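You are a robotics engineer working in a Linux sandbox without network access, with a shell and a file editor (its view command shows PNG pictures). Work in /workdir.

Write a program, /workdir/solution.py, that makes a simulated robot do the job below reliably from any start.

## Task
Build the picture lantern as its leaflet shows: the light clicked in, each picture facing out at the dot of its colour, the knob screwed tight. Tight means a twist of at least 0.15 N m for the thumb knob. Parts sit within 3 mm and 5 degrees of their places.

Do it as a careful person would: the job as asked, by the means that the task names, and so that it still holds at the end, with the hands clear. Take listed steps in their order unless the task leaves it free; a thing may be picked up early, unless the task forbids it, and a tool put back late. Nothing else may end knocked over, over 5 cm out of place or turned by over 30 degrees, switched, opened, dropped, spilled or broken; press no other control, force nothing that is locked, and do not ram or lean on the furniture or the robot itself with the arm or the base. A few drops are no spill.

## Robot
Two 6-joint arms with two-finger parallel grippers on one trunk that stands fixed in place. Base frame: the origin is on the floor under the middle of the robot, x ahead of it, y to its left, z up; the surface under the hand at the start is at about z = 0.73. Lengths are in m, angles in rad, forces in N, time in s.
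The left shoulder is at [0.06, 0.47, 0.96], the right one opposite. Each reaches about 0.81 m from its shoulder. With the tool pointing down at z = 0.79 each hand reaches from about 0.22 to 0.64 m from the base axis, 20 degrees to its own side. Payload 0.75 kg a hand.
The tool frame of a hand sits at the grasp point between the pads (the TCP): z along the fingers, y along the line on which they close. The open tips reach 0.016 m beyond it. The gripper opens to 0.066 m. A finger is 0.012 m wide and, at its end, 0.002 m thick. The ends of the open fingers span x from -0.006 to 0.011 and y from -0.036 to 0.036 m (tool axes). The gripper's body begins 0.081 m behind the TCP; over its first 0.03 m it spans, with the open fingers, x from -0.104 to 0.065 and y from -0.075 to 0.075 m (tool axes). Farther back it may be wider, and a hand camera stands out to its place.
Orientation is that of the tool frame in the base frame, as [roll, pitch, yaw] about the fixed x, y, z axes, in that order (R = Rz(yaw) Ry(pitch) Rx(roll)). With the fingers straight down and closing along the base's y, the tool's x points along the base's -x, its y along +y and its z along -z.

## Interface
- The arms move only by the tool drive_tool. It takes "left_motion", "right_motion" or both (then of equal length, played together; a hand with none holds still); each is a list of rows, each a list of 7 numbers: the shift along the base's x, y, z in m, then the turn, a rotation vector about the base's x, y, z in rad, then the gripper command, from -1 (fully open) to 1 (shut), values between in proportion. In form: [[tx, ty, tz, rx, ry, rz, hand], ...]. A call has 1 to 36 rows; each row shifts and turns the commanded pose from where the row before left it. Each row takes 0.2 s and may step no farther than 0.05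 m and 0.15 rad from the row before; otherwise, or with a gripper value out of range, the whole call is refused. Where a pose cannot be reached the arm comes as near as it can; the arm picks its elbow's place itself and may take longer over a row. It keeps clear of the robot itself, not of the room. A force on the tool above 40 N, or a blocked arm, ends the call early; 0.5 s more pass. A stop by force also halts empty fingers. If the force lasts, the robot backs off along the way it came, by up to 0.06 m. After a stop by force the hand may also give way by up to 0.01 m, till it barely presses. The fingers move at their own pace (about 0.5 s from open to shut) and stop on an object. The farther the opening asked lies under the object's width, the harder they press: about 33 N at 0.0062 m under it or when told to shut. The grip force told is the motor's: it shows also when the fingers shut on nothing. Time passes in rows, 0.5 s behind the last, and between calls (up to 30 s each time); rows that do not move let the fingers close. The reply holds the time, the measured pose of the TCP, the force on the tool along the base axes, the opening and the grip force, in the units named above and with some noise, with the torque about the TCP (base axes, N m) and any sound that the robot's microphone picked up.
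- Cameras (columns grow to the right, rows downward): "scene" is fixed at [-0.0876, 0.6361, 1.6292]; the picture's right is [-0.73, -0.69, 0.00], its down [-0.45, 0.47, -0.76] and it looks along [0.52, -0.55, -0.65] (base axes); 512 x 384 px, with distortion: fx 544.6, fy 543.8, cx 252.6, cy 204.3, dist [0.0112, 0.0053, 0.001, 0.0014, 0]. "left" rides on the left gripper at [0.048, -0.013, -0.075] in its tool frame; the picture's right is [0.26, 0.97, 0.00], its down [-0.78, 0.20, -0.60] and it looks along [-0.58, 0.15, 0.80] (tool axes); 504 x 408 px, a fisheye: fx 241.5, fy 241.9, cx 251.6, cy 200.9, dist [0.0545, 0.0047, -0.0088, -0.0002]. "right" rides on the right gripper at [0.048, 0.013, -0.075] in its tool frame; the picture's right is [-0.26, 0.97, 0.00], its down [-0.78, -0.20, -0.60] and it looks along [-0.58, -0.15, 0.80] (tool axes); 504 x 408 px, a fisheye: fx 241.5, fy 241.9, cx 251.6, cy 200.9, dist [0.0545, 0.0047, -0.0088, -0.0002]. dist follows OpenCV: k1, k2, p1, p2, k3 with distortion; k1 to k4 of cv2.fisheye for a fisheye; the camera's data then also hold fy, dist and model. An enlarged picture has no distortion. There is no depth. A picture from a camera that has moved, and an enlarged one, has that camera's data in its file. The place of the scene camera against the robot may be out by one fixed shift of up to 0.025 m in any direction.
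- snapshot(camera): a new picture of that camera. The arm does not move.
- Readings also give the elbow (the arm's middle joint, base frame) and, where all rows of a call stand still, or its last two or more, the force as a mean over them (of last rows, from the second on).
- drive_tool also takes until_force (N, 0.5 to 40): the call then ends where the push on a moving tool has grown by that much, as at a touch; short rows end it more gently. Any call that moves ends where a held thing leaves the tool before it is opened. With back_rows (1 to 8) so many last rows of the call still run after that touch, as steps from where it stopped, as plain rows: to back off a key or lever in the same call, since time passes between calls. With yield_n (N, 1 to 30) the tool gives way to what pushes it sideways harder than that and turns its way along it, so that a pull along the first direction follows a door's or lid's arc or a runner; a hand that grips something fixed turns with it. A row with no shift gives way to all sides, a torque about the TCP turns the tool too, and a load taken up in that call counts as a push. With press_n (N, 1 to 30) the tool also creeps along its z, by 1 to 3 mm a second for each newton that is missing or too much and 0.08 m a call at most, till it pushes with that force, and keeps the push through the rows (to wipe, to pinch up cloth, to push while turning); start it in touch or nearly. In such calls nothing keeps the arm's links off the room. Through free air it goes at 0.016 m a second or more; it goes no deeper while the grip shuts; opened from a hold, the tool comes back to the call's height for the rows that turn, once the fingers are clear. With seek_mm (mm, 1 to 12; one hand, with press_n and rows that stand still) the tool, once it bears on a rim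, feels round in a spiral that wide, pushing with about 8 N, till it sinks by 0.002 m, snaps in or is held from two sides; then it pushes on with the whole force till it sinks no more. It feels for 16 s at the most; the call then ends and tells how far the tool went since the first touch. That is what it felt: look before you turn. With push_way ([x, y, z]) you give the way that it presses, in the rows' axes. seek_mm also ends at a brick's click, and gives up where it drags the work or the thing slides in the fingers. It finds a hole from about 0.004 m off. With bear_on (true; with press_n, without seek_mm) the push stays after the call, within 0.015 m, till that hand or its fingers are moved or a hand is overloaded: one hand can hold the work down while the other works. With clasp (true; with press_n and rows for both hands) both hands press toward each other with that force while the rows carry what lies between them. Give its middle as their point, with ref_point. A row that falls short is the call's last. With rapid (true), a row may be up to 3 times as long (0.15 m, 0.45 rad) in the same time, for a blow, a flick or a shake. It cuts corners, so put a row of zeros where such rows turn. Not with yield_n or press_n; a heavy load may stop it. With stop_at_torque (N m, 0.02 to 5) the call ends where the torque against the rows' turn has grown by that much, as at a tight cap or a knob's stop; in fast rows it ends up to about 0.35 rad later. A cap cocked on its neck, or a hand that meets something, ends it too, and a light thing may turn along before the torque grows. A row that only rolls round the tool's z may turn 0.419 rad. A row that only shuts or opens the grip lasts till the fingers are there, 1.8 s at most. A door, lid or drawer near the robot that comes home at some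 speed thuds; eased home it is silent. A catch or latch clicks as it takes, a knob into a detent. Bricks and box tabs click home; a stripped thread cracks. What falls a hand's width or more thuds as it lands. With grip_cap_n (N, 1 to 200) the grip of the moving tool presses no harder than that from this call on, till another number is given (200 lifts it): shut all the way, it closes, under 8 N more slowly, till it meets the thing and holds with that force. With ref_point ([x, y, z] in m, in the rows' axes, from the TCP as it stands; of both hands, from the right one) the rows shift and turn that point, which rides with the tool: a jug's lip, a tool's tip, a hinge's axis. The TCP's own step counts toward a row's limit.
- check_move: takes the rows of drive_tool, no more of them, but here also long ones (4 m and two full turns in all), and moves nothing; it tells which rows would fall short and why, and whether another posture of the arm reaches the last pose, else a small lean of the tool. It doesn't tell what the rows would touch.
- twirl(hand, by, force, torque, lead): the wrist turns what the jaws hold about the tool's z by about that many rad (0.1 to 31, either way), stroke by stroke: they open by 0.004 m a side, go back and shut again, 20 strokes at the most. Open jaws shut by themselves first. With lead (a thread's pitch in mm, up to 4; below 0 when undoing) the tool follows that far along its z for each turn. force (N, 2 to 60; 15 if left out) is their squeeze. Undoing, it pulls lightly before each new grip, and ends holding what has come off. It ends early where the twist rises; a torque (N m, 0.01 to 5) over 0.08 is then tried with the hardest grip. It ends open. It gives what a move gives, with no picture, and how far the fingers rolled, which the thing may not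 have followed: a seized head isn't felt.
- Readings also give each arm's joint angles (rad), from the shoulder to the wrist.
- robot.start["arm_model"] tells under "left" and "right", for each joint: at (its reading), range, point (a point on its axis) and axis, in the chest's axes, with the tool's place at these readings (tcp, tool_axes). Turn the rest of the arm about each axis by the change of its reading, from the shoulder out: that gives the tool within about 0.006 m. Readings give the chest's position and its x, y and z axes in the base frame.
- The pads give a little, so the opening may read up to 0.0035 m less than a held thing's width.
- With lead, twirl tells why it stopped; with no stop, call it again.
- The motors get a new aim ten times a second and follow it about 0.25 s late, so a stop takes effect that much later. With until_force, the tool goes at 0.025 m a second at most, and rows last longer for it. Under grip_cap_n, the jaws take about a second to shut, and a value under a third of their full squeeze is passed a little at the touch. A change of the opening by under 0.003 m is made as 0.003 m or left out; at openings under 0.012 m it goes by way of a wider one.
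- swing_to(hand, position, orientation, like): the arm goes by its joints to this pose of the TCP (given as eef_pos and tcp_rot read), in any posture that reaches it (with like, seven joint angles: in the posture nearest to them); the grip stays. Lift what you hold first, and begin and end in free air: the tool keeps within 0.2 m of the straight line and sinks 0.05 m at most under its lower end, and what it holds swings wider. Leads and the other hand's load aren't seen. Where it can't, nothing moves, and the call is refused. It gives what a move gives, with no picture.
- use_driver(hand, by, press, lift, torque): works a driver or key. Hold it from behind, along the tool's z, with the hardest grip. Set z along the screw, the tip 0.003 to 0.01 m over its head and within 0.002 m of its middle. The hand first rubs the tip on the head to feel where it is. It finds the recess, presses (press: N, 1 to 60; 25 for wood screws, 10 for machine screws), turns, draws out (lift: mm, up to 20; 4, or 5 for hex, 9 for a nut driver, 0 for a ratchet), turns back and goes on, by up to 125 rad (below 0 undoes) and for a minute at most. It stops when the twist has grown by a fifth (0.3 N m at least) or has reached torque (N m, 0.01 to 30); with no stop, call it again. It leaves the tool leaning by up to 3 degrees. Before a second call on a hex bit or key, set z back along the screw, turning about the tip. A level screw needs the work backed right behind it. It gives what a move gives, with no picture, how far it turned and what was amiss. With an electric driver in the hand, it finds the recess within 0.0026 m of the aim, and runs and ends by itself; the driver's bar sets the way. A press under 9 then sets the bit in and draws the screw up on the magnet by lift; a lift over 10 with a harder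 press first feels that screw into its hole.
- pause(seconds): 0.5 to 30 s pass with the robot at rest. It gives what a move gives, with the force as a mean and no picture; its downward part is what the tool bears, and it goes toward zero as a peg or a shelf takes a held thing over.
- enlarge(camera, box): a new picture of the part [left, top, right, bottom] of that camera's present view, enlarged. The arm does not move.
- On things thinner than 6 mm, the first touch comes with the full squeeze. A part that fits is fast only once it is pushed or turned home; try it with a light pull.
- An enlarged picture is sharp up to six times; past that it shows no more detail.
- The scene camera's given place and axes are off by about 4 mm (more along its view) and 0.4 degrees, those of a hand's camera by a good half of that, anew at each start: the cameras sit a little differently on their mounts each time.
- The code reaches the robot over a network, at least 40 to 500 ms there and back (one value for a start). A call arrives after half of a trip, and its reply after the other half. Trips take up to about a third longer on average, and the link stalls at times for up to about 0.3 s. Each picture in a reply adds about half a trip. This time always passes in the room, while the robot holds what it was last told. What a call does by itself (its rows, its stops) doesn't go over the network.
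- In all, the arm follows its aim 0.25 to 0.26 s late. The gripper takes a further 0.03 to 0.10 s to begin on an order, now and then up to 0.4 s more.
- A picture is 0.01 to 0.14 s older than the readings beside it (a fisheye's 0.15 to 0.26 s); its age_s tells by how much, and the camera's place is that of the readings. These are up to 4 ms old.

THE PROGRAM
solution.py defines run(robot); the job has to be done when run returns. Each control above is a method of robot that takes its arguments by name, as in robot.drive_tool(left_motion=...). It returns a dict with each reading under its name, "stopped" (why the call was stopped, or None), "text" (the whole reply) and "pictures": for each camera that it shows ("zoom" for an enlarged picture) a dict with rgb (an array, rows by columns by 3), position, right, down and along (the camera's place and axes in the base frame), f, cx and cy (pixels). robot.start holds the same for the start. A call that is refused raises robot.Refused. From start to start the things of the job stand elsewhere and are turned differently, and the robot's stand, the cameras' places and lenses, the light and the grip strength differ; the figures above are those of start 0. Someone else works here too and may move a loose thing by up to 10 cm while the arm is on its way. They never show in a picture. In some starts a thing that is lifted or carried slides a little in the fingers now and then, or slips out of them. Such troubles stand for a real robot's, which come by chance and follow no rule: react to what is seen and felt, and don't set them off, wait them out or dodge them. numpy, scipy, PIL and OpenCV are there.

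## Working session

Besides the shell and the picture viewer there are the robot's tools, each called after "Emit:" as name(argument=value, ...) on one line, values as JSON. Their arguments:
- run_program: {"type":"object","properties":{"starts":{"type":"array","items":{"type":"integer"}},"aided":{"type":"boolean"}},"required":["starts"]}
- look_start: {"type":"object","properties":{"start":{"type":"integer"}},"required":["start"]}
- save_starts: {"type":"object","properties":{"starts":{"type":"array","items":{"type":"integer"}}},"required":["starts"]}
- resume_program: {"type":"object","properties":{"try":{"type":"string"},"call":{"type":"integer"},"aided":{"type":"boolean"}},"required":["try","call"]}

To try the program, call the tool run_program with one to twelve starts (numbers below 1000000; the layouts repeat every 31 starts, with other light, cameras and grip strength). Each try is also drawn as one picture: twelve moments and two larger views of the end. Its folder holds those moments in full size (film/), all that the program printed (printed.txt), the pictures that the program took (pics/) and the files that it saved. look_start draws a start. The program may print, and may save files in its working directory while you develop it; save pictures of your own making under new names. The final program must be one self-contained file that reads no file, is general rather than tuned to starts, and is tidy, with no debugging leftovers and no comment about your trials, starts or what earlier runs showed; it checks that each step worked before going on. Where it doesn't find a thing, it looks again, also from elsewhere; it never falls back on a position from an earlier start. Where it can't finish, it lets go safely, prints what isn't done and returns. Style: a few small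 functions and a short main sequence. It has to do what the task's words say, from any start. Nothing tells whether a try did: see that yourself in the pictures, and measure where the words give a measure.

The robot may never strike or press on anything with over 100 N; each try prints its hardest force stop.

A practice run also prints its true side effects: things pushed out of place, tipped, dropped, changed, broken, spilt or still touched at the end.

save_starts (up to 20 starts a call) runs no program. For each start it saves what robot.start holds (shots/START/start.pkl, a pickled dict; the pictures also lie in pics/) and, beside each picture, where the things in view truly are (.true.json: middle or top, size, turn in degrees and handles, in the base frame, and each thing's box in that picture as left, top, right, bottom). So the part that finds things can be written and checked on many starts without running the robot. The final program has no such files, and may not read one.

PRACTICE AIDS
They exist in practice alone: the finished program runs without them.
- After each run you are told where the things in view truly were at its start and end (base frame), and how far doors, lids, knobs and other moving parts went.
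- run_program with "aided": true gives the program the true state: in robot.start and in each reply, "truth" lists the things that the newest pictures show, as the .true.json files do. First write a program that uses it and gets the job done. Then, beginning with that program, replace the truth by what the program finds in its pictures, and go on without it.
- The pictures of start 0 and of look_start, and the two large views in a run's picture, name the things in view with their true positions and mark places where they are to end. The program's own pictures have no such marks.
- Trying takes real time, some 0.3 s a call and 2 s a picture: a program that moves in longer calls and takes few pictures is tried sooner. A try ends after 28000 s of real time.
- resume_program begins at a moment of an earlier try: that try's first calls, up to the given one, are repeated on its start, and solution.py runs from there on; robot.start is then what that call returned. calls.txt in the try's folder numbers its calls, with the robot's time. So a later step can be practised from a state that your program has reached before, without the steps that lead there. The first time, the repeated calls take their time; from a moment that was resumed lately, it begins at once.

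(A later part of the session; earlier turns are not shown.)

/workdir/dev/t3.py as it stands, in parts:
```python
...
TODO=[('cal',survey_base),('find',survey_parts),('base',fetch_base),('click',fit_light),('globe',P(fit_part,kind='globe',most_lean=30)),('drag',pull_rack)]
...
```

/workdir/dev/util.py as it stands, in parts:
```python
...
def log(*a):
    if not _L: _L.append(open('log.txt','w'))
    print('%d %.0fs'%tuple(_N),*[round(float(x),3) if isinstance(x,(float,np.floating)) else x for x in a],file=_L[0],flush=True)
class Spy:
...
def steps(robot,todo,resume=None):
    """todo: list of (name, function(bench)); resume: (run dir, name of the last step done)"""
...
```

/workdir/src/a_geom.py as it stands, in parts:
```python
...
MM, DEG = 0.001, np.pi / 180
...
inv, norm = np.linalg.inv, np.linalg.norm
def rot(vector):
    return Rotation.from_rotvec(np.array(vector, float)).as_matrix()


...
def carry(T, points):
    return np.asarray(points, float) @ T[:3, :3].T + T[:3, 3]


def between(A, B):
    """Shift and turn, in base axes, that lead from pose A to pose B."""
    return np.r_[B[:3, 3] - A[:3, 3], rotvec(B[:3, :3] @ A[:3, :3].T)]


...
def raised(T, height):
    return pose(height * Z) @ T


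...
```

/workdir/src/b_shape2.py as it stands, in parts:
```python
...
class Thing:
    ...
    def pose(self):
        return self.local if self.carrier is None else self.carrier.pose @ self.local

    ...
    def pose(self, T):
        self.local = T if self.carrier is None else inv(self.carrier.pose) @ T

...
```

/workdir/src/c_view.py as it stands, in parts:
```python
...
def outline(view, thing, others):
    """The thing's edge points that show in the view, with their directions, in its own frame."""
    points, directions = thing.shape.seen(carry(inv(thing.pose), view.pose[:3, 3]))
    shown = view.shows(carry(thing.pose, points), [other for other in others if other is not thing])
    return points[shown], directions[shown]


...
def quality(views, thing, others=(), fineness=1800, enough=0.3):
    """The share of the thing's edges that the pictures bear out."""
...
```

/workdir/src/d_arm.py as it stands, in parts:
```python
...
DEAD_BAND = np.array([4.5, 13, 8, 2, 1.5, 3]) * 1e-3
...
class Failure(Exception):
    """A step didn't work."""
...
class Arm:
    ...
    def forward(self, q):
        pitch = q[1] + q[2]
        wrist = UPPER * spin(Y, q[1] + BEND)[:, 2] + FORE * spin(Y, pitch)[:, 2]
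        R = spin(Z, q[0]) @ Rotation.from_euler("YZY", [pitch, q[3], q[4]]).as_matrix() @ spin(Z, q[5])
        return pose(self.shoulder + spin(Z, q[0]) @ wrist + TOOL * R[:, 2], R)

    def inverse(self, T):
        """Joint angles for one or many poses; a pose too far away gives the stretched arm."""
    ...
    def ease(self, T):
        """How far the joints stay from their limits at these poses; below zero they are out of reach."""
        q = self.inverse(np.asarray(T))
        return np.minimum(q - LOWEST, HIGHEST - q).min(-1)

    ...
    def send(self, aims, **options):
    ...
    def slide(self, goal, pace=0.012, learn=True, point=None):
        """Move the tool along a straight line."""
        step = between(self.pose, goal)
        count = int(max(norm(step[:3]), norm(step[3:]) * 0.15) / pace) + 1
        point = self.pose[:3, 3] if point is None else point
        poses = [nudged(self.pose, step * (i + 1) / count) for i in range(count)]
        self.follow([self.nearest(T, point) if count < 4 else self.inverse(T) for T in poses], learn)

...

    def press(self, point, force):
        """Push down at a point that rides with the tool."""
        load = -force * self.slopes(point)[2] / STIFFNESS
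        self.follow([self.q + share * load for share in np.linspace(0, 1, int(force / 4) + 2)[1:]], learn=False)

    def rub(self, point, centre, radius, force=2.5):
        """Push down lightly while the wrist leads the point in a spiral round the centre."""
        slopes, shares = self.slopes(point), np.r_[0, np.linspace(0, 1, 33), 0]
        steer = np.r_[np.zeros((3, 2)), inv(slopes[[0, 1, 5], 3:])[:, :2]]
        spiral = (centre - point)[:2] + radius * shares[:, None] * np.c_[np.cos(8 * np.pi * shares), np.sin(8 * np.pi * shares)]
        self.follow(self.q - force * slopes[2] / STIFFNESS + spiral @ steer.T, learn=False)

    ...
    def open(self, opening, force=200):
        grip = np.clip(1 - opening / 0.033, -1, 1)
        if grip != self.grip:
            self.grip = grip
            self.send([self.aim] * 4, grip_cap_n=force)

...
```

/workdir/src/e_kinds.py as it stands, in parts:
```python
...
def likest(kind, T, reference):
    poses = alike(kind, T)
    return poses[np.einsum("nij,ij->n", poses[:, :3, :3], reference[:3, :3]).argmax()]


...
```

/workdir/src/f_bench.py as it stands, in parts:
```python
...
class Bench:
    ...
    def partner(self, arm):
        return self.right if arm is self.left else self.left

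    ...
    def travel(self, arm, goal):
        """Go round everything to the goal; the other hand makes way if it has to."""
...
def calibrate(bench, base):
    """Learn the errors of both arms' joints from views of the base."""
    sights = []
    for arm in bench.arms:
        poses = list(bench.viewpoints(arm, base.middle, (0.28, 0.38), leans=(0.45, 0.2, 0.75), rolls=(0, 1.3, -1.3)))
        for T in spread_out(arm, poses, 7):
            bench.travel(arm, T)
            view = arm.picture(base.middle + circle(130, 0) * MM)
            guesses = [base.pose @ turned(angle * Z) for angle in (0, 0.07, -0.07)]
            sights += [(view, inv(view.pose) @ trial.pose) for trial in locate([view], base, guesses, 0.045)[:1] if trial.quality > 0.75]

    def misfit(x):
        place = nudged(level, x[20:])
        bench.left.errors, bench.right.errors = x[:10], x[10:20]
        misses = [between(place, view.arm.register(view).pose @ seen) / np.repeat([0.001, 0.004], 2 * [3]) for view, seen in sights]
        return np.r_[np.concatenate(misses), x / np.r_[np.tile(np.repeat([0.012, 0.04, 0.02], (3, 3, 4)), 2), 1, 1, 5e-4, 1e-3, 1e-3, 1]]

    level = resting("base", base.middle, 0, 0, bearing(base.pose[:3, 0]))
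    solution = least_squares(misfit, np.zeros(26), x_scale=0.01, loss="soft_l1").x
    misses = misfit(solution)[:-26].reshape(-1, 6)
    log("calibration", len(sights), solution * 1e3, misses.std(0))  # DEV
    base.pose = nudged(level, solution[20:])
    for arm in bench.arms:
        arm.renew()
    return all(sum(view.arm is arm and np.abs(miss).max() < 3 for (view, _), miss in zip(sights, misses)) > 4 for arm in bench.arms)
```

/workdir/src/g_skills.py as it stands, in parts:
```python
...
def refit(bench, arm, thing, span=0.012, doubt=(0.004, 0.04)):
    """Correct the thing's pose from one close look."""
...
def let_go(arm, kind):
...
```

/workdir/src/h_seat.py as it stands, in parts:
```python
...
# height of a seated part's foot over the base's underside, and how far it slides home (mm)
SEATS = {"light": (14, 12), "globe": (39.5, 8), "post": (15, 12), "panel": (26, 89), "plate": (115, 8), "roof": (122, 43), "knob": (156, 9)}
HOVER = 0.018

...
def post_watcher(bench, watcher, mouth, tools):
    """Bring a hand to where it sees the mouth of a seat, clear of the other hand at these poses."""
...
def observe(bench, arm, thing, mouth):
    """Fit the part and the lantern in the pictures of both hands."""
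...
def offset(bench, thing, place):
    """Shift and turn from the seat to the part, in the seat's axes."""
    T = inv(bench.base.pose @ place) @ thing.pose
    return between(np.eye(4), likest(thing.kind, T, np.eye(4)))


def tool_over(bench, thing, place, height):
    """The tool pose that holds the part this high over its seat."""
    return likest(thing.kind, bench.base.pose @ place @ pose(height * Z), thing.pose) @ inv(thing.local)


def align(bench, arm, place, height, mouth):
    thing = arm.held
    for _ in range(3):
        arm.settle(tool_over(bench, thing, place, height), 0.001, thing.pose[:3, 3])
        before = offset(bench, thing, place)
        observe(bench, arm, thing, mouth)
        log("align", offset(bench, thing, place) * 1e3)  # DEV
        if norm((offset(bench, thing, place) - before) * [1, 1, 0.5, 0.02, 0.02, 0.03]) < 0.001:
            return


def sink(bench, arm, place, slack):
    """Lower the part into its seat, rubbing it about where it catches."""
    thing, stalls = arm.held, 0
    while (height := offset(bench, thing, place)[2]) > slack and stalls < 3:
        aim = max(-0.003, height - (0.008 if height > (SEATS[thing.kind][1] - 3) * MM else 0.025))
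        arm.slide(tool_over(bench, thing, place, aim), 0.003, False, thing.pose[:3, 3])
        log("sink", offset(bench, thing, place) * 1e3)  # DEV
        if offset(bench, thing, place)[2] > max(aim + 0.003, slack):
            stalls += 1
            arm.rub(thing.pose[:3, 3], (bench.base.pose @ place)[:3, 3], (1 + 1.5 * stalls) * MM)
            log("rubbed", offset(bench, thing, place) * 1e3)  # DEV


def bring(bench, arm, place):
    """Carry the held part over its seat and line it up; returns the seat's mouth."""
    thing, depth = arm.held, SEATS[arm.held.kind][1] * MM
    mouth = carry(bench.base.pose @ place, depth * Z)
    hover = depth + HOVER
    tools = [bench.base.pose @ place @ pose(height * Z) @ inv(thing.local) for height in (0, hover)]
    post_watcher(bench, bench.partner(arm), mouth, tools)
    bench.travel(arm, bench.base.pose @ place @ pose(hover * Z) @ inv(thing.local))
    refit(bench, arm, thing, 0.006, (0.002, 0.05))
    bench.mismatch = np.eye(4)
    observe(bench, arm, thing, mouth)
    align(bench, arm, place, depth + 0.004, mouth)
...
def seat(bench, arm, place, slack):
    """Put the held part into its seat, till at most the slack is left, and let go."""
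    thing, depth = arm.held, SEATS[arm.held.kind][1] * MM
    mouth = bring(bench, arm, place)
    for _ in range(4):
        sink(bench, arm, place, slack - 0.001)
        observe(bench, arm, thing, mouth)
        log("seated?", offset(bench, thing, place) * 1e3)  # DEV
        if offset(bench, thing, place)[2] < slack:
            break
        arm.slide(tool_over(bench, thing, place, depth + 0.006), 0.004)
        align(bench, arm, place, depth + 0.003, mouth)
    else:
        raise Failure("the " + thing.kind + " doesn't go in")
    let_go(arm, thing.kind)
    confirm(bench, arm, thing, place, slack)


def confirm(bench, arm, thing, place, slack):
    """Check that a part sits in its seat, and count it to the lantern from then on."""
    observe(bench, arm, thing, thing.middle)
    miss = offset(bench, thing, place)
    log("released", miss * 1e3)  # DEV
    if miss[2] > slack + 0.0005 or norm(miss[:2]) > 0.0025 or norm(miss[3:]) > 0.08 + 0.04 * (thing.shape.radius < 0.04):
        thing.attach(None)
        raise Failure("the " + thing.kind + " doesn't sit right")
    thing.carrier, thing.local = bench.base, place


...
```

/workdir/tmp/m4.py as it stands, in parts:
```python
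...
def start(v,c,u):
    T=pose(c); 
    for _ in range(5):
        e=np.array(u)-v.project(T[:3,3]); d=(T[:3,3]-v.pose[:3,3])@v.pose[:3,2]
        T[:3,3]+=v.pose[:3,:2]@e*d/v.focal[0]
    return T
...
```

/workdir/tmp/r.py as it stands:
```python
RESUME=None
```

```bash
cd /workdir; cat src/c_view.py src/e_kinds.py; sed -n 55,110p src/b_shape2.py
```

```text
# ---------------------------------------------------------------- pictures and shape fitting

class View:
    """A picture with its camera's pose and lens."""

    def __init__(self, picture):
        self.rgb = np.asarray(picture["rgb"], np.float32)
        axes = np.c_[picture["right"], picture["down"], picture["along"]]
        self.pose = pose(picture["position"], Rotation.from_matrix(axes).as_matrix())
        self.focal = np.array([picture["f"], picture.get("fy", picture["f"])])
        self.centre = np.array([picture["cx"], picture["cy"]])
        self.dist = np.array(picture.get("dist", np.zeros(4)))
        self.fisheye = picture.get("model") == "fisheye"
        self.size = np.array(self.rgb.shape[1::-1])
        self.smooth, self.blockers, self.fields = cv2.GaussianBlur(self.rgb, (0, 0), 0.7), [], {}

    def project(self, points):
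        local = (points - self.pose[:3, 3]) @ self.pose[:3, :3]
        flat, k = local[..., :2], self.dist
        if self.fisheye:
            radius = norm(flat, axis=-1, keepdims=True) + 1e-12
            angle = np.arctan2(radius, local[..., 2:]).clip(0, 1.5)
            flat = flat / radius * angle * np.polyval([*k[::-1], 1], angle ** 2)
        else:
            flat = flat / np.maximum(local[..., 2:], 1e-3)
            flat = flat * np.polyval([k[1], k[0], 1], (flat ** 2).sum(-1, keepdims=True).clip(0, 2))
        return flat * self.focal + self.centre

    def scale(self, point):
        """Pixels per metre at this point."""
        return norm(self.project(point + 1e-4 * np.eye(3)) - self.project(point)) / 1e-4 / np.sqrt(2)

    def shows(self, points, others=()):
        """Which points are in the picture and not hidden by the fingers or other things."""
        eye, shown = self.pose[:3, 3], self.inside(self.project(points))
        sight = unit(points - eye)
        for other in (*self.blockers, *others):
            near = shown & (norm(np.cross(sight, other.middle - eye), axis=1) < other.shape.radius)
            if near.any():
                shown[near] = ~other.hides(eye, points[near])
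        return shown

    def inside(self, pixels, border=3):
        return ((pixels > border) & (pixels < self.size - 1 - border)).all(-1)

    def sample(self, pixels, image=None):
        image = self.smooth if image is None else image
        return cv2.remap(image, pixels.astype(np.float32), None, cv2.INTER_LINEAR, borderMode=cv2.BORDER_REPLICATE)

    def agreement(self, points, directions, shrink, shifts=0):
        """How clearly the shrunk picture has edges of these directions at these points."""
        if shrink not in self.fields:
            image = np.sqrt(cv2.GaussianBlur(self.rgb, (0, 0), 0.5 / shrink) + 8)
            image = cv2.warpAffine(image, np.eye(2, 3) * shrink, tuple((self.size * shrink).astype(int).tolist()))
            gx, gy = cv2.Sobel(image, -1, 1, 0) / 8, cv2.Sobel(image, -1, 0, 1) / 8
            xx, yy, xy = (gx * gx).sum(2), (gy * gy).sum(2), (gx * gy).sum(2)
            self.fields[shrink] = cv2.GaussianBlur(np.dstack([xx - yy, 2 * xy]) / (xx + yy + 0.06)[..., None], (0, 0), 0.8)
        pixels = self.project(points)
        a, b = unit(self.project(points + 1e-4 * directions) - pixels).T
        field = cv2.remap(self.fields[shrink], ((pixels[None] + shifts) * shrink).astype(np.float32), None, cv2.INTER_LINEAR)
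        return (field * np.c_[b * b - a * a, -2 * a * b]).sum(2)


def find_edges(view, points, directions, reach):
    """Across each model edge: its normal and the places and strengths of the three clearest steps."""
    pixels = view.project(points)
    along = unit(view.project(points + 0.2 * MM * directions) - pixels)
    across = along[:, ::-1] * [1, -1]
    steps = np.arange(-reach - 1.5, reach + 2, 0.5)
    line = pixels[:, None] + steps[None, :, None] * across[:, None]
    profile = np.sqrt(sum(view.sample(line + k * along[:, None]) for k in (-2, -1, 0, 1, 2)) / 5 + 8)
    slope = norm(profile[:, 2:] - profile[:, :-2], axis=2)
    left, middle, right = slope[:, :-2], slope[:, 1:-1], slope[:, 2:]
    peaks = np.where((middle > left) & (middle >= right), middle, 0)
    places = steps[2:-2] + 0.25 * (right - left) / np.maximum(2 * middle - left - right, 1e-6)
    best = np.argsort(-peaks, axis=1)[:, :3]
    places = np.take_along_axis(places, best, 1) + (pixels * across).sum(1, keepdims=True)
    return across, places, np.take_along_axis(peaks, best, 1)


def outline(view, thing, others):
    """The thing's edge points that show in the view, with their directions, in its own frame."""
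    points, directions = thing.shape.seen(carry(inv(thing.pose), view.pose[:3, 3]))
    shown = view.shows(carry(thing.pose, points), [other for other in others if other is not thing])
    return points[shown], directions[shown]


def edge_terms(view, world, edges, scale):
    """Per model point: the pixels to its edge, their change per metre and a weight."""
    across, places, strengths = edges
    pixels = view.project(world)
    gaps = places - (pixels * across).sum(1, keepdims=True)
    weights = strengths / (strengths + 0.3) / (1 + (gaps / scale) ** 2)
    pick = np.arange(len(gaps)), weights.argmax(1)
    slopes = ((view.project(world + 1e-5 * np.eye(3)[:, None]) - pixels) * across).sum(2).T / 1e-5
    return gaps[pick], slopes, weights[pick] / max(scale, 1.0) / 2


def quality(views, thing, others=(), fineness=1800, enough=0.3):
    """The share of the thing's edges that the pictures bear out."""
    hits = [0.0] * 5
    for view in views:
        points, directions = outline(view, thing, others)
        if len(points):
            shrink = round(np.clip(fineness / view.scale(thing.middle), 0.2, 1), 1)
            hits += view.agreement(carry(thing.pose, points), directions @ thing.pose[:3, :3].T, shrink)[0].tolist()
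    return np.clip(np.array(hits) / enough, -1, 1).mean()


def exposure(view, thing, others=()):
    """The share of the thing's outline that isn't hidden or out of the picture."""
    return len(outline(view, thing, others)[0]) / (1 + len(thing.shape.seen(carry(inv(thing.pose), view.pose[:3, 3]))[0]))


def fit(views, things, doubts, reaches=(12, 6, 3, 2), others=()):
    """Move the bodies named in doubts (things or cameras) till the things' edges lie on those in the pictures."""
    bodies, spreads = list(doubts), np.concatenate([np.repeat(d, 6 // len(d)) for d in doubts.values()])
    moved = np.zeros((len(bodies), 6))
    for reach in reaches:
        found = []
        for view, thing in itertools.product(views, things):
            points, directions = outline(view, thing, others)
            if len(points) > 5:
                edges = find_edges(view, carry(thing.pose, points), directions @ thing.pose[:3, :3].T, reach)
                found.append((view, thing, points, edges))
        for scale in reach * np.array([1, 0.7, 0.5, 0.4]):
            A, b = [np.diag(1 / spreads)], [-moved.ravel() / spreads]
            for view, thing, points, edges in found:
                world = carry(thing.pose, points)
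                gaps, slopes, weights = edge_terms(view, world, edges, scale)
                signs = [(body is thing or body is thing.carrier) - (body is view) for body in bodies]
                rows = [sign * np.c_[slopes, np.cross(world - body.pose[:3, 3], slopes)] for sign, body in zip(signs, bodies)]
                A.append(np.hstack(rows) * weights[:, None])
                b.append(gaps * weights)
            A, b = np.concatenate(A), np.concatenate(b)
            steps = np.linalg.solve(A.T @ A, A.T @ b).reshape(-1, 6)
            moved += steps
            for body, step in zip(bodies, steps):
                body.pose = nudged(body.pose, step)
    for thing in things:
        thing.quality = quality(views, thing, others)


def search(view, shape, guesses, span, keep, others=()):
    """The best places for the shape, shifting each guess across the line of sight."""
    eye, middle, found = view.pose[:3, 3], carry(guesses[0], shape.middle), []
    axes = np.linalg.svd([middle - eye])[2][1:]
    step = max(min(span / 12, shape.radius / 12), 1.5 / view.scale(middle))
    shrink = 1.5 / (step * view.scale(middle))
    grid = np.array(list(itertools.product(np.arange(-span, span + step / 2, step), repeat=2)))
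    for T in guesses:
        points, directions = outline(view, Thing("guess", T, shape=shape), others)
        if len(points) < 10:
            continue
        stride = len(points) // 200 + 1
        points, directions = carry(T, points[::stride]), directions[::stride] @ T[:3, :3].T
        slopes = (view.project(points + 1e-4 * axes[:, None]) - view.project(points)) / 1e-4
        scores = view.agreement(points, directions, shrink, np.tensordot(grid, slopes, 1)).mean(1)
        for _ in range(2):
            best = scores.argmax()
            found.append((scores[best], pose(grid[best] @ axes) @ T))
            scores[norm(grid - grid[best], axis=1) < 3 * step] = -1
    return [T for _, T in sorted(found, key=lambda f: -f[0])[:keep]], 1 / shrink


def locate(views, thing, guesses, span, doubt=(0.02, 0.1), others=(), keep=4):
    """Trial copies of the thing, fitted from the most promising places near the guesses."""
    others = [other for other in others if other is not thing]
    places, coarse = search(views[0], thing.shape, guesses, span, keep, others)
    trials = [Thing(thing.kind, T, shape=thing.shape) for T in places]
    for trial in trials:
        fit(views, [trial], {trial: doubt}, (int(2 * coarse) + 5, 6, 3, 2), others)
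    return sorted(trials, key=lambda trial: -trial.quality - quality(views, trial, others, 4000, 0.7))


# ---------------------------------------------------------------- what is known of the parts

TABLE, BOARD = 0.73, 0.017
WORKPLACE = np.array([0.285, 0.025, TABLE])
STAND = Thing("stand", shape=box((-200, -700, 600), (177, 700, 842)))
TOP = Thing("table", shape=box((190, -900, 600), (900, 900, 730)))
LEAFLET = Thing("leaflet", shape=Shape(20).solid(square((100, 400), 730, (800, 0)), square((40, 400), 1010, (860, 0))))
IN_RACK = ([("post", pose(np.array([-70, y, 5]) * MM)) for y in (-90, -30, 30, 90)]
           + [("panel", pose(np.array([x, y, 5]) * MM, rot(np.pi * Z))) for x in (0, 72.5) for y in (-60, 60)])
SHAPES["kit"] = functools.reduce(lambda kit, part: kit.add(SHAPES[part[0]], part[1]), IN_RACK, Shape().add(SHAPES["rack"]))

# how many turns about z look alike; the tilts it may rest in; where it is gripped, its width there, the greatest lean of the grip
Kind = collections.namedtuple("Kind", "turns tilts point width lean", defaults=(None,) * 3)
KINDS = {
    "kit": Kind(1, (0,)), "rack": Kind(2, (0,)), "tray": Kind(2, (0,)),
    "base": Kind(4, (0,), (48.7, 0, 21.5), 52.6, 50), "post": Kind(4, (0, 90), (0, 0, 68), 18, 120),
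    "panel": Kind(2, (0,), (0, 0, 58), 3, 40), "plate": Kind(4, (0, 10), (0, 0, 17), 24, 50),
    "roof": Kind(4, (0, 10), (0, 0, 30.5), 32, 50), "light": Kind(360, (0, 90, 180), (0, 0, 19.5), 44, 180),
    "globe": Kind(360, (0, 40, 90, 180), (0, 0, 21), 39, 180), "knob": Kind(360, (0, 45, 90, 180), (0, 0, 7.5), 27, 180),
}

# size of a patch (mm), and its least and greatest redness, yellowness and brightness
PAINTS = {
    "base": (130, (0.15, 0.26, -0.4), (0.7, 0.9, 1)), "tray": (200, (0.08, 0.13, -0.6), (0.3, 0.4, 0.4)),
    "kit": (150, (-9, -0.25, -1.5), (-0.35, 0.25, 0.1)), "post": (25, (-9, -0.25, -1.5), (-0.35, 0.25, 0.1)),
    "plate": (100, (-0.1, -0.1, 0.2), (0.14, 0.28, 1)), "roof": (100, (-9, -0.25, -0.3), (-0.25, 0.25, 1)),
    "light": (44, (-0.3, -0.3, -9), (0.3, 0.3, -0.45)), "globe": (38, (-0.1, -0.05, 0.1), (0.14, 0.3, 1)),
    "knob": (26, (-0.1, 0.42, -2), (0.8, 9, 1)),
}
HUES = {"orange": (0.6, 0.8), "green": (-0.65, 0.75), "purple": (0.5, -0.85), "blue": (-0.75, -0.65)}


def alike(kind, T, most=360):
    """All poses that look like this one."""
    count = min(KINDS[kind].turns, most)
    turns = np.tile(np.eye(4), (count, 1, 1))
    turns[:, :3, :3] = spin(Z, np.arange(count) * 2 * np.pi / count)
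    return T @ turns


def likest(kind, T, reference):
    poses = alike(kind, T)
    return poses[np.einsum("nij,ij->n", poses[:, :3, :3], reference[:3, :3]).argmax()]


def resting(kind, spot, angle, heading, spun=0.0, level=TABLE):
    """The pose of a thing with its middle over a spot, tipped by an angle toward a heading."""
    shape, R = SHAPES[kind], rot(heading * Z) @ rot(angle * Y) @ rot((spun - heading * (angle < 1)) * Z)
    return pose([*(spot[:2] - (R @ shape.middle)[:2]), level - (shape.corners @ R[2]).min()], R)


def attitudes(kind, spot):
    """The poses in which a thing may be found at a spot."""
    turns, poses = KINDS[kind].turns, []
    for angle in KINDS[kind].tilts:
        headings = [0] if angle % 180 == 0 else range(0, 360, 90 if angle < 20 else 10 if kind == "post" else 24)
        spins = range(0, 360 // turns, 9) if angle < 20 else [0]
        poses += [resting(kind, spot, *np.radians([angle, heading, spun])) for heading in headings for spun in spins]
    return poses


def tints(view, points):
    """Redness, yellowness and brightness where these points show."""
    r, g, b = np.moveaxis(np.log((view.sample(view.project(points)) + 4) / view.arm.grey), -1, 0)
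    return np.stack([r - g, g - b, g], -1)


def painted(view, kind, points):
    shades = tints(view, points)
    return ((shades > PAINTS[kind][1]) & (shades < PAINTS[kind][2])).all(-1)


def spots(view, kind, others):
    """Places on the table where the picture has a patch of this kind's colour and size."""
    step, height = 0.004, TABLE + SHAPES[kind].middle[2] + BOARD / 2
    grid = np.stack(np.meshgrid(np.arange(0.2, 0.65 + SHAPES[kind].radius, step), np.arange(-0.62, 0.62, step), [height]), -1)[:, :, 0]
    mask = painted(view, kind, grid) & (norm(grid - view.pose[:3, 3], axis=2) < 0.5)
    mask[mask] = view.shows(grid[mask], others)
    size = round(PAINTS[kind][0] * MM / step)
    inner, outer = (cv2.blur(mask.astype(np.float32), (n, n)) for n in (size, 2 * size))
    score, found = inner - 0.8 * outer, []
    while len(found) < 3 and score.max() > 0.07:
        found.append(grid.reshape(-1, 3)[score.argmax()])
        score[norm(grid - found[-1], axis=2) < PAINTS[kind][0] * MM] = 0
    return found


def paint_share(view, thing, others):
    """How much of the thing shows its kind's colour."""
    points = outline(view, thing, others)[0]
    if len(points) < 10:
        return 0.0
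    return painted(view, thing.kind, carry(thing.pose, 0.8 * points + 0.2 * thing.shape.middle)[None]).mean()


def shade(views, points, others):
    """The usual tint of these points where they show; grey if they never do."""
    found = np.concatenate([tints(view, points[None])[0, view.shows(points, others)] for view in views])
    return np.median(found, 0) if len(found) else np.zeros(3)


def colour_names(shades):
    """The four colours, matched to four measured tints."""
    hues = unit(np.array(shades)[:, :2])
    return max(itertools.permutations(HUES), key=lambda names: sum(hue @ HUES[name] for hue, name in zip(hues, names)))
    return shape


def box(low, high):
    low, high = np.array(low), np.array(high)
    return Shape(10).solid(*(square((high - low)[:2] / 2, z, (high + low)[:2] / 2) for z in (low[2], high[2])))


SHAPES = {
    "base": base_shape(), "post": post_shape(), "plate": plate_shape(), "roof": roof_shape(),
    "light": lathe((22, 0), (22, 24)).add(lathe((16, 24), (16, 31), (14.5, 33), crease=60 * DEG)),
    "globe": lathe((19.5, 0), (19.5, 32.5), (16, 40), (7, 43), crease=60 * DEG).mark(circle(16.6, 0), -Z),
    "knob": lathe((13.8, 0), (13.8, 13), (10.6, 17), (5.5, 19), crease=60 * DEG).mark(circle(4, 0, sides=12), -Z),
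    "panel": Shape().solid(square((1.5, 40.5), 0), square((1.5, 40.5), 88)),
    "rack": Shape(5).solid(square((110, 125), 0), square((110, 125), 17)),
    "tray": Shape(5).solid(square((110, 145), 0), square((110, 145), 17)),
}


class Thing:
    """A shape with a pose, either in the room or on whatever carries it."""

    def __init__(self, kind, T=np.eye(4), carrier=None, shape=None):
        self.kind, self.shape, self.local, self.carrier = kind, shape or SHAPES[kind], T, carrier

    @property
    def pose(self):
        return self.local if self.carrier is None else self.carrier.pose @ self.local

    @pose.setter
    def pose(self, T):
        self.local = T if self.carrier is None else inv(self.carrier.pose) @ T

    @property
    def middle(self):
        return carry(self.pose, self.shape.middle)

    @property
    def corners(self):
        return carry(self.pose, self.shape.corners)

    def attach(self, carrier):
        T, self.carrier = self.pose, carrier
        self.pose = T

    def hides(self, eye, points):
        back = inv(self.pose)
        return self.shape.hides(carry(back, eye), carry(back, points))

    def gap(self, shape, T):
        """About how far another shape at pose T stays from this thing."""
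        M = inv(self.pose) @ T
        rough = self.shape.distance(carry(M, [shape.middle])) - shape.radius
        if rough > 0.03:
            return rough
        return min(self.shape.distance(carry(M, shape.points)), shape.distance(carry(inv(M), self.shape.points)))
```

```bash
cd /workdir; cat dev/util.py dev/t3.py dev/t4.py tools/b.sh tools/build.py tools/lg.sh tools/mv.py tools/mock.py
```

```text
import pickle,time,os
np.set_printoptions(precision=2,suppress=True,linewidth=200)
_L=[]; _N=[0,0.0]
def log(*a):
    if not _L: _L.append(open('log.txt','w'))
    print('%d %.0fs'%tuple(_N),*[round(float(x),3) if isinstance(x,(float,np.floating)) else x for x in a],file=_L[0],flush=True)
class Spy:
    def __init__(s,r): s.r=r; s.start=r.start; s.truth={}
    def __getattr__(s,n):
        if n.startswith('__') or n=='r': raise AttributeError(n)
        f=getattr(s.r,n)
        if n=='Refused': return f
        def g(**k):
            _N[0]+=1; out=f(**k); _N[1]=out.get('t',_N[1])
            if 'truth' in out and 'pictures' in out and out['pictures']: s.truth=out['truth']
            if out.get('stopped'): log('STOPPED',out['stopped'])
            return out
        return g
    def __getstate__(s): return {'start':None,'truth':{}}
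    def __setstate__(s,d): s.__dict__.update(d)
def note_picture(arm,v):
    v.n=_N[0]; os.makedirs('v',exist_ok=True)
    d={k:x for k,x in v.__dict__.items() if k not in('smooth','blockers','rgb','arm','fields')}
    d.update(png=cv2.imencode('.png',v.rgb[...,::-1].astype(np.uint8))[1],tool=v.blockers[0].pose,armname=arm.name,grey=arm.grey,lag=between(arm.read,v.read))
    pickle.dump(d,open('v/%04d.pkl'%v.n,'wb'))
_F=[0]
def note_fit(tag,views,things,others,*more):
    if more and more[-1] is False: return
    os.makedirs('o',exist_ok=True); ims=[]; _F[0]+=1
    for v in views:
        im=np.zeros((504,504,3),np.uint8); im[:v.rgb.shape[0]]=v.rgb[...,::-1]
        for t in things:
            for u in v.project(carry(t.pose,outline(v,t,others)[0])): cv2.circle(im,tuple(np.round(u).astype(int).tolist()),0,(0,0,255),-1)
        ims.append(im)
    name='o/%04d_%s_%s_%d'%(views[-1].n,tag,things[0].kind,_F[0])
    cv2.imwrite(name+'.png',np.hstack(ims))
    pickle.dump(dict(views=[(v.n,v.pose) for v in views],things=[(t.kind,t.pose) for t in things],others=[(t.kind,t.pose) for t in others if t not in things]),open(name+'.pkl','wb'))
    log(tag,[v.n for v in views],*['%s q%.2f at %s tilt %.1f yaw %.1f;'%(t.kind,getattr(t,'quality',0),(t.pose[:3,3]*1e3).round(1),tilt(t.pose)/DEG,bearing(t.pose[:3,0])/DEG) for t in things],*more)
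def note_travel(arm,goal):
    with open('droop.txt','a') as f: print(arm.name,_N[0],*arm.q.round(4),*arm.droop.round(4),*(between(goal,arm.pose)*1e3).round(1),file=f)
def note_move(arm):
    r=arm.reply; n=arm.name
    with open('moves.txt','a') as f: print(n,_N[0],*arm.inverse(arm.aim).round(5),*arm.inverse(arm.read).round(5),*r[n+'_ft_force'],*r[n+'_moment'],arm.width,r[n+'_finger_force'],file=f)
    for k in r:
        if 'sound' in k or 'hear' in k: log('SOUND',r[k])
class _P(pickle.Pickler):
    def persistent_id(s,o):
        if isinstance(o,type) and o.__name__ in('Arm','Thing','Shape','View','Bench','Lantern') : return 'c'+o.__name__
        if isinstance(o,Spy): return 'r'
        if isinstance(o,Shape):
            for k,v in SHAPES.items():
                if v is o: return 's'+k
class _U(pickle.Unpickler):
    def persistent_load(s,k): return s.robot if k=='r' else globals()[k[1:]] if k[0]=='c' else SHAPES[k[1:]]
def save(name,bench):
    for t in bench.things: t.__dict__.pop('views',None)
    for a in bench.arms: a.reply={k:v for k,v in a.reply.items() if k!='pictures'}; a.lens.fields={}
    _P(open('ck_%s.pkl'%name,'wb')).dump((_N[0],bench)); log('CHECKPOINT',name,_N[0])
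    with open('ck.txt','a') as f: print(name,_N[0],_N[1],file=f)
def restore(robot,f):
    u=_U(open(f,'rb')); u.robot=robot; _N[0],bench=u.load(); return bench
def steps(robot,todo,resume=None):
    """todo: list of (name, function(bench)); resume: (run dir, name of the last step done)"""
    import traceback
    robot=Spy(robot)
    if resume:
        bench=restore(robot,'/workdir/runs/%s/ck_%s.pkl'%resume); todo=todo[[n for n,_ in todo].index(resume[1])+1:]
    else: bench=Bench(robot)
    for name,f in todo:
        try: f(bench)
        except Exception as e:
            log(traceback.format_exc()); print('FAILED in',name,repr(e)); return
        save(name,bench)
    print('done')
def named(bench,kind): return [t for t in bench.things if t.kind==kind]
P=functools.partial
TODO=[('cal',survey_base),('find',survey_parts),('base',fetch_base),('click',fit_light),('globe',P(fit_part,kind='globe',most_lean=30)),('drag',pull_rack)]
TODO+=[('post%d'%i,P(fit_part,kind='post',index=i)) for i in range(4)]
TODO+=[('panel%d'%i,P(fit_panel,colours=c)) for i,c in enumerate([('purple','green')]*2+[('orange','blue')])]+[('back',return_rack),('panel3',P(fit_panel,colours=('orange','blue')))]
TODO+=[(k,P(fit_part,kind=k)) for k in('plate','roof')]+[('knob',fit_knob)]
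TRIES=4
def run(robot): steps(robot,[(n,P(insist,step=f) if TRIES>1 else f) for n,f in TODO],None if 'MOCK' in globals() else RESUME)
def run(robot):
    robot=Spy(robot); bench=Bench(robot); arm=bench.left; rng=np.random.default_rng(1)
    foot=pose([0,0,0.069]); NOISE=np.array([2,3,6,5,5,3])*1e-3
    def v0(G): arm.slide(G,0.003,False,(arm.pose@foot)[:3,3])
    def v1(G,gain=0.5):
        e=between(arm.pose@foot,G@foot); d=np.r_[gain*e[:2],e[2],gain*e[3:]]
        arm.send([nudged(arm.aim@foot,d)@inv(foot)]*2); arm.droop=arm.q-arm.inverse(arm.aim)+DEAD_BAND*arm.way
    def v2(G,gain=0.4):
        change=arm.inverse(G)-arm.q
        free=(change*arm.way>0)|(np.abs(change)>[0.004,0.007,0.014,0,0,0]); free[3:]=True
        S=arm.slopes((arm.pose@foot)[:3,3])*np.array([1,1,0.3,0.04,0.04,0.1])[:,None]
        q=arm.q+free*change+np.linalg.lstsq(S*free,S@(change*~free),rcond=1e-4)[0]
        arm.follow([q],False); e=arm.q-q; arm.droop+=e-(1-gain)*e.clip(-NOISE,NOISE)
    def v3(G,gain=0.5):
        e=between(arm.pose@foot,G@foot); S=arm.slopes((arm.pose@foot)[:3,3])
        dq=np.r_[0,0,0,np.linalg.solve(S[[0,1,5],3:],gain*e[[0,1,5]])]
        arm.send([arm.forward(arm.inverse(raised(arm.aim,e[2]))+dq)]*2); arm.droop=arm.q-arm.inverse(arm.aim)+DEAD_BAND*arm.way
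    def v4(G):
        change=arm.inverse(G)-arm.q; S=arm.slopes((arm.pose@foot)[:3,3]); free=np.array([0,1,0,1,1,1],bool)
        S=S*np.array([1,1,1,0.01,0.01,0.1])[:,None]
        q=arm.q+np.linalg.lstsq(S*free,S@change,rcond=1e-4)[0]
        arm.way[2]=0; arm.follow([q],False); e=arm.q-q; arm.droop+=(e-0.6*e.clip(-NOISE,NOISE))*free
    R={}; bench.travel(bench.right,bench.right.home); bench.travel(arm,pose([0.3,0.05,0.96],pointing(-1.5)))
    for rep in range(6):
        at=np.array([0.285,0.025,0.89])+0.046*np.array([np.cos(rep),np.sin(rep),0]); G=pose(at,pointing(rep*0.5-1.5))
        for name,v in dict(v0=v0,v1=v1,v2=v2,v3=v3).items():
            arm.follow(arm.sweep([arm.inverse(raised(G,0.06))])); arm.slide(raised(G,0.018))
            if name=='v0': arm.settle(raised(G,0.004),0.001,(arm.pose@foot)[:3,3])
            else:
                for h in (14,10,7,4): (v2 if name=='v4' and h>7 else v)(raised(G,h*MM))
            for h in (1,-2,-5):
                v(raised(G,h*MM)); e=between(raised(G,h*MM)@foot,arm.pose@foot)*1e3; r=unit((at-arm.shoulder)*[1,1,0])
                R.setdefault(name,[]).append([e[:3]@r,e[:3]@np.cross(Z,r),e[2],norm(e[3:5]),e[5]])
    for k,v in R.items(): v=np.array(v); print(k,'rms',np.sqrt((v**2).mean(0)),'max',np.abs(v).max(0)[:3])
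#!/bin/bash
# b.sh [run checkpoint [last]] : dev build, resuming after that checkpoint
cd /workdir; if [ -n "$1" ]; then echo "RESUME=('$1','$2')" > tmp/r.py; grep "^$2 " runs/$1/ck.txt; else echo "RESUME=None" > tmp/r.py; fi
[ -n "$3" ] && echo "TODO=TODO[:[n for n,_ in TODO].index('$3')+1]" >> tmp/r.py
python3 tools/build.py dev/t3.py tmp/r.py
"""build.py [dev files...] : concatenates src/*.py (+ dev/util.py + dev files) into solution.py; without dev files the '# DEV' lines are stripped"""
import sys,glob
s=''.join(open(f).read() for f in sorted(glob.glob('/workdir/src/*.py')))
if sys.argv[1:]:
    for f in ['/workdir/dev/util.py']+sys.argv[1:]: s+='\n\n'+open(f).read()
else: s=''.join(l for l in s.splitlines(True) if not l.rstrip().endswith('# DEV'))
open('/workdir/solution.py','w').write(s.rstrip('\n')+'\n')
compile(s,'solution.py','exec')
#!/bin/bash
# lg.sh run_dir from_checkpoint [lines] [skip regex]: compact log
awk -v p="CHECKPOINT $2" 'f{print} index($0,p){f=1}' /workdir/runs/$1/log.txt | grep -v "^ \|^$\|spot.* q0.[0-6]\|${4:-at grip}" | sed -E 's/ +/ /g; s/\[ /\[/g; s/ \]/\]/g; s/ at \[[^;]*;//2g; s/ [0-9]+s / /; s/([0-9]\.[0-9])[0-9]([] ])/\1\2/g; s/ (light|globe) q0?\.[7-9][0-9]?//g; s/observe \[[0-9, ]*\]/obs/' | cut -c1-170 | head -${3:-60}
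import sys,numpy as np
np.set_printoptions(linewidth=200,suppress=True)
run,name,a,b=sys.argv[1:5]
D=np.array([[float(x) for x in l.split()[1:]] for l in open(f'/workdir/runs/{run}/moves.txt') if l.startswith(name)])
f=lambda v:' '.join('%.0f'%x for x in v*1e3)
for p,d in zip(D,D[1:]):
    if int(a)<=d[0]<=int(b): print(int(d[0]),'dq',f(d[7:13]-p[7:13]),'| E',f(d[1:7]-d[7:13]))
print(D[D[:,0]<=int(b)][-1,7:13].round(2))
"""mock.py start... : runs solution.py on a kinematic stand-in (no physics, no vision) to catch errors and unreachable plans"""
import sys,pickle,json,glob,os,time,numpy as np
NAMES={'lantern base':'base','light globe':'globe','ceiling plate':'plate','lantern roof':'roof','light module':'light','thumb knob':'knob'}
def go(start):
    S={'__name__':'sol'}; exec(compile(open('/workdir/solution.py').read(),'solution.py','exec'),S); globals().update({k:v for k,v in S.items() if not k.startswith('__')})
    os.makedirs(f'/workdir/tmp/mock{start}',exist_ok=True); os.chdir(f'/workdir/tmp/mock{start}')
    st=pickle.load(open(f'/workdir/shots/{start}/start.pkl','rb')); tr={}
    for f in glob.glob(f'/workdir/shots/{start}/pics/*.true.json'):
        for t in json.load(open(f))['things']: tr[t['name']]=t
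    truth={}
    for n,k in NAMES.items():
        t=tr[n]; a=t['tilt']*DEG; T=resting(k,np.array(t['centre']),a,start*1.3,(t['yaw']*DEG if a<1 else 0),t['foot_top_z'][0]); truth[k]=T
    c=np.array(tr['orange picture panel']['centre']); y=(tr['orange picture panel']['yaw']+90)*DEG
    truth['kit']=pose([c[0]+0.06*np.sin(y),c[1]-0.06*np.cos(y),TABLE],rot(y*Z)); truth['rack']=truth['kit']; truth['tray']=pose([truth['kit'][0,3],truth['kit'][1,3]-0.53,TABLE])
    class R:
        Refused=ValueError; start=st; calls=0; pics=0; t=0
        def __init__(s): s.a={n:Arm(s,n) for n in('left','right')}; s.T={n:a.read for n,a in s.a.items()}; s.w={n:.066 for n in s.a}; s.expect=0
        def reply(s):
            d={'stopped':None,'text':'','t':s.t}; s.calls+=1
            for n,a in s.a.items():
                q=a.inverse(s.T[n]); assert a.ease(s.T[n])>-0.12,('limit',n,q)
                d.update({n+'_eef_pos':s.T[n][:3,3],n+'_tcp_rot':Rotation.from_matrix(s.T[n][:3,:3]).as_euler('xyz'),n+'_width':s.w[n],n+'_finger_force':30,n+'_ft_force':[0]*3,n+'_moment':[0]*3,
                  n+'_joint angles':np.insert(q*([-1,1,1,-1,1,-1] if n=='left' else 1),2,0)})
            return d
        def drive_tool(s,**k):
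            for n in s.a:
                for r in k.get(n+'_motion',[]):
                    assert np.isfinite(r).all(); s.T[n]=nudged(s.T[n],np.array(r[:6])); s.w[n]=0.033*(1-r[6]) if r[6]<1 else s.expect; s.t+=.2
            s.t+=.7; return s.reply()
        def twirl(s,**k): d=s.reply(); d['text']='tight'; return d
        def pause(s,**k): return s.reply()
        def snapshot(s,camera,**k):
            s.pics+=1; p=dict(st['pictures'][camera]); C=s.T[camera]@s.a[camera].mount; p.update(position=C[:3,3],right=C[:3,0],down=C[:3,1],along=C[:3,2]); return {'pictures':{camera:p,'zoom':p}}
        enlarge=snapshot
    rb=R()
    def fit_(views,things,*a,**k):
        for t in things: t.quality=1
    def locate_(views,thing,guesses,*a,**k):
        t=Thing(thing.kind,guesses[0],shape=thing.shape); t.quality=1; return [t]
    def spot_(self,arm,view,kind):
        t=Thing(kind,truth[kind]); t.quality=1; return t if view.shows(t.corners).mean()>.6 and norm(t.middle-view.pose[:3,3])<.5 else None
    jo=S['jaw_opening']
    def jo_(kind): rb.expect=KINDS[kind].width*MM; return jo(kind)
    S.update(fit=fit_,locate=locate_,quality=lambda *a,**k:1,exposure=lambda *a:1,jaw_opening=jo_,DEAD_BAND=0*DEAD_BAND,STIFFNESS=STIFFNESS*30,calibrate=lambda *a:True,note_picture=lambda arm,v:setattr(v,'n',0),note_fit=lambda *a:None,save=lambda *a:None,MOCK=True,confirm=lambda b,a,t,p,s:(setattr(t,"carrier",b.base),setattr(t,"local",p)),colour_names=lambda sh:('green','orange','purple','blue'))
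    S['Bench'].spot=spot_
    t0=time.time(); print('start',start,end=': '); S['run'](rb); print('   calls',rb.calls,'pics',rb.pics,'t',round(rb.t),'cpu',round(time.time()-t0))
for a in sys.argv[1:]: go(int(a))
```

```bash
cd /workdir; python3 - <<'E'
import re
def sub(f,a,b,n=1):
    s=open(f).read(); assert s.count(a)>=1,(f,a); open(f,'w').write(s.replace(a,b) if n==0 else s.replace(a,b,n))
sub('src/d_arm.py','''    def press(self, point, force):''','''    def inch(self, goal, point, drop=None):
        """One small step to a pose: the wrist steers the point sideways, while the arm only sets its height or drops by so much."""
        at, slopes, before = pose(carry(inv(self.pose), point)), self.slopes(point), self.q
        miss = between(self.pose @ at, goal @ at)
        turn = np.linalg.lstsq(slopes[[0, 1, 5], 3:], 0.65 * miss[[0, 1, 5]], rcond=0.02)[0]
        rise = (miss[2] if drop is None else -drop) - slopes[2, 3:] @ turn
        self.send([self.forward(self.inverse(raised(self.aim, rise)) + np.r_[0, 0, 0, turn])] * 2)
        self.way = np.where(np.abs(self.q - before) > 0.004, np.sign(self.q - before), self.way)
        self.droop = self.q - self.inverse(self.aim) + DEAD_BAND * self.way

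    def press(self, point, force):''')
s=open('src/h_seat.py').read()
a=s.index('def tool_over'); b=s.index('def confirm')
new='''def tool_over(bench, thing, place, height):
    """The tool pose that holds the part this high over its seat."""
    return likest(thing.kind, bench.base.pose @ raised(place, height), thing.pose) @ inv(thing.local)


def way_in(bench, arm, place):
    """The part's poses on the base, from just over the mouth of its seat till it has entered.

    A panel goes in tilted: one corner finds its groove and leans on it, which lines up the other."""
    thing = arm.held
    mouth = raised(place, SEATS[thing.kind][1] * MM)
    if thing.kind != "panel":
        return [raised(mouth, height * MM) for height in (4, 1.5, -1, -3.5)]
    stages = (8, -1.5), (5, -1.5), (2.5, -1.5), (0, -1.5), (-0.5, 2), (-1, 2), (-3, 2), (-5.5, 1.5), (-8, 1), (-10.5, 1)
    ways = [[mouth @ pose(np.array([0, end * shift, height]) * MM, rot(-end * 5.5 * DEG * X)) for height, shift in stages] for end in (1, -1)]
    return max(ways, key=lambda way: arm.ease(tool_over(bench, thing, way[0], 0.016)))


def align(bench, arm, stage, mouth):
    """Come down to a pose on the base, and line the part up there by the pictures."""
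    thing = arm.held
    for height in (0.016, 0.008):
        arm.slide(tool_over(bench, thing, stage, height), point=thing.pose[:3, 3])
    for height in (0.005, 0.002):
        arm.inch(tool_over(bench, thing, stage, height), thing.pose[:3, 3])
    for _ in range(3):
        before = offset(bench, thing, stage)
        observe(bench, arm, thing, mouth)
        change = offset(bench, thing, stage) - before
        log("align", offset(bench, thing, stage) * 1e3, "change", change * 1e3)  # DEV
        arm.inch(tool_over(bench, thing, stage, 0), thing.pose[:3, 3])
        if norm(change * [1, 1, 0.5, 0.02, 0.02, 0.03]) < 0.0012:
            return


def enter(bench, arm, stages):
    """Inch the part through these poses on the base; tells whether it went without catching."""
    thing = arm.held
    height = stages[0][2, 3] + offset(bench, thing, stages[0])[2]
    for stage in stages[1:]:
        arm.inch(tool_over(bench, thing, stage, 0), thing.pose[:3, 3], height - stage[2, 3])
        height = stage[2, 3]
        log("enter", offset(bench, thing, stage) * 1e3)  # DEV
        if offset(bench, thing, stage)[2] > 0.003:
            return False
    return True


def sink(bench, arm, place, slack):
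    """Lower the part to the bottom of its seat; all but a panel may be rubbed about where they catch."""
    thing, stalls = arm.held, 0
    while (height := offset(bench, thing, place)[2]) > slack and stalls < 3:
        aim = max(-0.002, height - (0.005 if height > (SEATS[thing.kind][1] - 15) * MM else 0.012))
        arm.slide(tool_over(bench, thing, place, aim), 0.003, False, thing.pose[:3, 3])
        log("sink", offset(bench, thing, place) * 1e3)  # DEV
        if offset(bench, thing, place)[2] > max(aim + 0.0035, slack):
            stalls += 1
            if thing.kind != "panel":
                arm.rub(thing.pose[:3, 3], (bench.base.pose @ place)[:3, 3], (1 + 1.5 * stalls) * MM)
                log("rubbed", offset(bench, thing, place) * 1e3)  # DEV


def bring(bench, arm, place):
    """Carry the held part over its seat, with the other hand watching; returns the seat's mouth."""
    thing, depth = arm.held, SEATS[arm.held.kind][1] * MM
    mouth = carry(bench.base.pose @ place, depth * Z)
    tools = [bench.base.pose @ raised(place, height) @ inv(thing.local) for height in (0, depth + HOVER)]
    post_watcher(bench, bench.partner(arm), mouth, tools)
    bench.travel(arm, tools[1])
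    refit(bench, arm, thing, 0.006, (0.002, 0.05))
    bench.mismatch = np.eye(4)
    observe(bench, arm, thing, mouth)
    return mouth


def seat(bench, arm, place, slack):
    """Put the held part into its seat, till at most the slack is left, and let go."""
    thing, mouth = arm.held, bring(bench, arm, place)
    for _ in range(5):
        stages = way_in(bench, arm, place)
        align(bench, arm, stages[0], mouth)
        if enter(bench, arm, stages) or thing.kind != "panel":
            sink(bench, arm, place, slack - 0.001)
        observe(bench, arm, thing, mouth)
        height = offset(bench, thing, place)[2]
        log("seated?", offset(bench, thing, place) * 1e3)  # DEV
        if height < slack:
            let_go(arm, thing.kind)
            return confirm(bench, arm, thing, place, slack)
        arm.slide(raised(arm.pose, stages[0][2, 3] - place[2, 3] - height + 0.008), 0.004)
    raise Failure("the " + thing.kind + " doesn't go in")


'''
s=s[:a]+new+s[b:]
s=s.replace('"panel": (26, 89)','"panel": (26, 90)').replace('HOVER = 0.018','HOVER = 0.022')
open('src/h_seat.py','w').write(s)
sub('src/i_steps.py','''    mouth = bring(bench, arm, place)
''','''    mouth = bring(bench, arm, place)
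    align(bench, arm, way_in(bench, arm, place)[0], mouth)
''')
# ranking
sub('src/c_view.py','''    return sorted(trials, key=lambda trial: -trial.quality - quality(views, trial, others, 4000, 0.7))''',
'''
    def merit(trial):
        evidence = sum(len(outline(view, trial, others)[0]) for view in views)
        return (trial.quality + quality(views, trial, others, 4000, 0.7)) * evidence ** 0.25

    return sorted(trials, key=merit, reverse=True)''')
sub('src/f_bench.py','for angle in (0, 0.07, -0.07)]','for angle in (0, 0.07, -0.07, 0.14, -0.14)]')
E
grep -n "def hand_shape" -B2 -A22 src/b_shape2.py; sed -n 1,83p src/b_shape.py | grep -n "def distance" -A12; cat runs/019_start8/ck.txt runs/019_start15/ck.txt runs/019_start0/ck.txt | grep "post3\|panel"; ls runs
```

```text
43-
44-@functools.cache
45:def hand_shape(opening_mm, fingers_only=False):
46-    """Fingers, rail, wrist and cameras, in the tool frame."""
47-    shape = Shape(7, margin=1.0)
48-    for side in (1, -1):
49-        shape.solid(*(square((wide, thick / 2), z, (at, side * (opening_mm + thick) / 2))
50-                      for z, at, wide, thick in ((16, 3.5, 6.5, 2.5), (-42, 6, 22, 21), (-81, 6, 22, 21))))
51-    if not fingers_only:
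52-        shape.solid(square((25, 75), -81), square((25, 75), -115)).solid(square((32, 36), -115), square((32, 36), -230))
53-        shape.solid(square((17, 24), -68, (48, 0)), square((17, 24), -108, (48, 0)))
54-        shape.solid(square((15, 30), -108, (-92, 0)), square((45, 30), -162, (-75, 0)))
55-    return shape
56-
57-
58-def box(low, high):
59-    low, high = np.array(low), np.array(high)
60-    return Shape(10).solid(*(square((high - low)[:2] / 2, z, (high + low)[:2] / 2) for z in (low[2], high[2])))
61-
62-
63-SHAPES = {
64-    "base": base_shape(), "post": post_shape(), "plate": plate_shape(), "roof": roof_shape(),
65-    "light": lathe((22, 0), (22, 24)).add(lathe((16, 24), (16, 31), (14.5, 33), crease=60 * DEG)),
66-    "globe": lathe((19.5, 0), (19.5, 32.5), (16, 40), (7, 43), crease=60 * DEG).mark(circle(16.6, 0), -Z),
67-    "knob": lathe((13.8, 0), (13.8, 13), (10.6, 17), (5.5, 19), crease=60 * DEG).mark(circle(4, 0, sides=12), -Z),
63:    def distance(self, points):
64-        return min((points @ planes[:, :3].T + planes[:, 3]).max(1).min() for planes in self.solids)
65-
66-    def hides(self, eye, points):
67-        """Which points lie behind or inside a solid, seen from the eye."""
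68-        hidden = np.zeros(len(points), bool)
69-        for planes in self.solids:
70-            start = points @ planes[:, :3].T + planes[:, 3] - self.margin
71-            slope = (eye - points) @ planes[:, :3].T + 1e-12
72-            cut = -start / slope
73-            hidden |= np.where(slope < 0, cut, 0).max(1).clip(0) < np.where(slope > 0, cut, 1).min(1).clip(None, 1)
74-        return hidden
75-
post3 431 641.4
post3 470 827.5
post3 411 813.9
panel0 453 891.6
001_start0
003_start0
004_start0
005_start0
005_start1
005_start2
005_start3
006_start1
007_start0
007_start1
007_start2
008_start0
008_start14
008_start17
008_start4
008_start5
008_start8
009_start14
009_start4
009_start8
010_start0
010_start8
011_start0
011_start8
012_start0
012_start8
013_start0
013_start8
014_start3
014_start8
015_start8
016_start8
017_start0
017_start1
017_start15
018_start0
019_start0
019_start1
019_start15
019_start8
020_start15
020_start8
021_start15
021_start8
```

```bash
cd /workdir; python3 - <<'E'
s=open('dev/util.py').read()
s=s.replace('''    robot=Spy(robot)
    if resume:
''','''    robot=Spy(robot); resume=None
    if robot.start['t']>1:
        import glob
        L=[(abs(float(l.split()[2])-robot.start['t']),-int(f.split('/')[3][:3]),f.split('/')[3],l.split()[0]) for f in glob.glob('/workdir/runs/*/ck.txt') for l in open(f)]
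        resume=min(L)[2:]; print('resume',min(L))
    if resume:
''')
s=s.replace("def steps(robot,todo,resume=None)","def steps(robot,todo)")
open('dev/util.py','w').write(s)
s=open('dev/t3.py').read().replace(",None if 'MOCK' in globals() else RESUME)",")")
open('dev/t3.py','w').write(s)
open('tools/b.sh','w').write('''#!/bin/bash
# b.sh [last step] : dev build; a resumed run finds its checkpoint by the time
cd /workdir; echo "" > tmp/r.py
[ -n "$1" ] && echo "TODO=TODO[:[n for n,_ in TODO].index('$1')+1]" >> tmp/r.py
python3 tools/build.py dev/t3.py tmp/r.py
''')
E
sed -i 's/^TRIES=4/TRIES=1/' dev/t3.py; tools/b.sh; python3 tools/mock.py 8 15
```

```text
start 8: done
   calls 547 pics 198 t 998 cpu 6
start 15: done
   calls 539 pics 194 t 985 cpu 6
```

```bash
cd /workdir; tools/b.sh panel2
```

```text
(no output)
```

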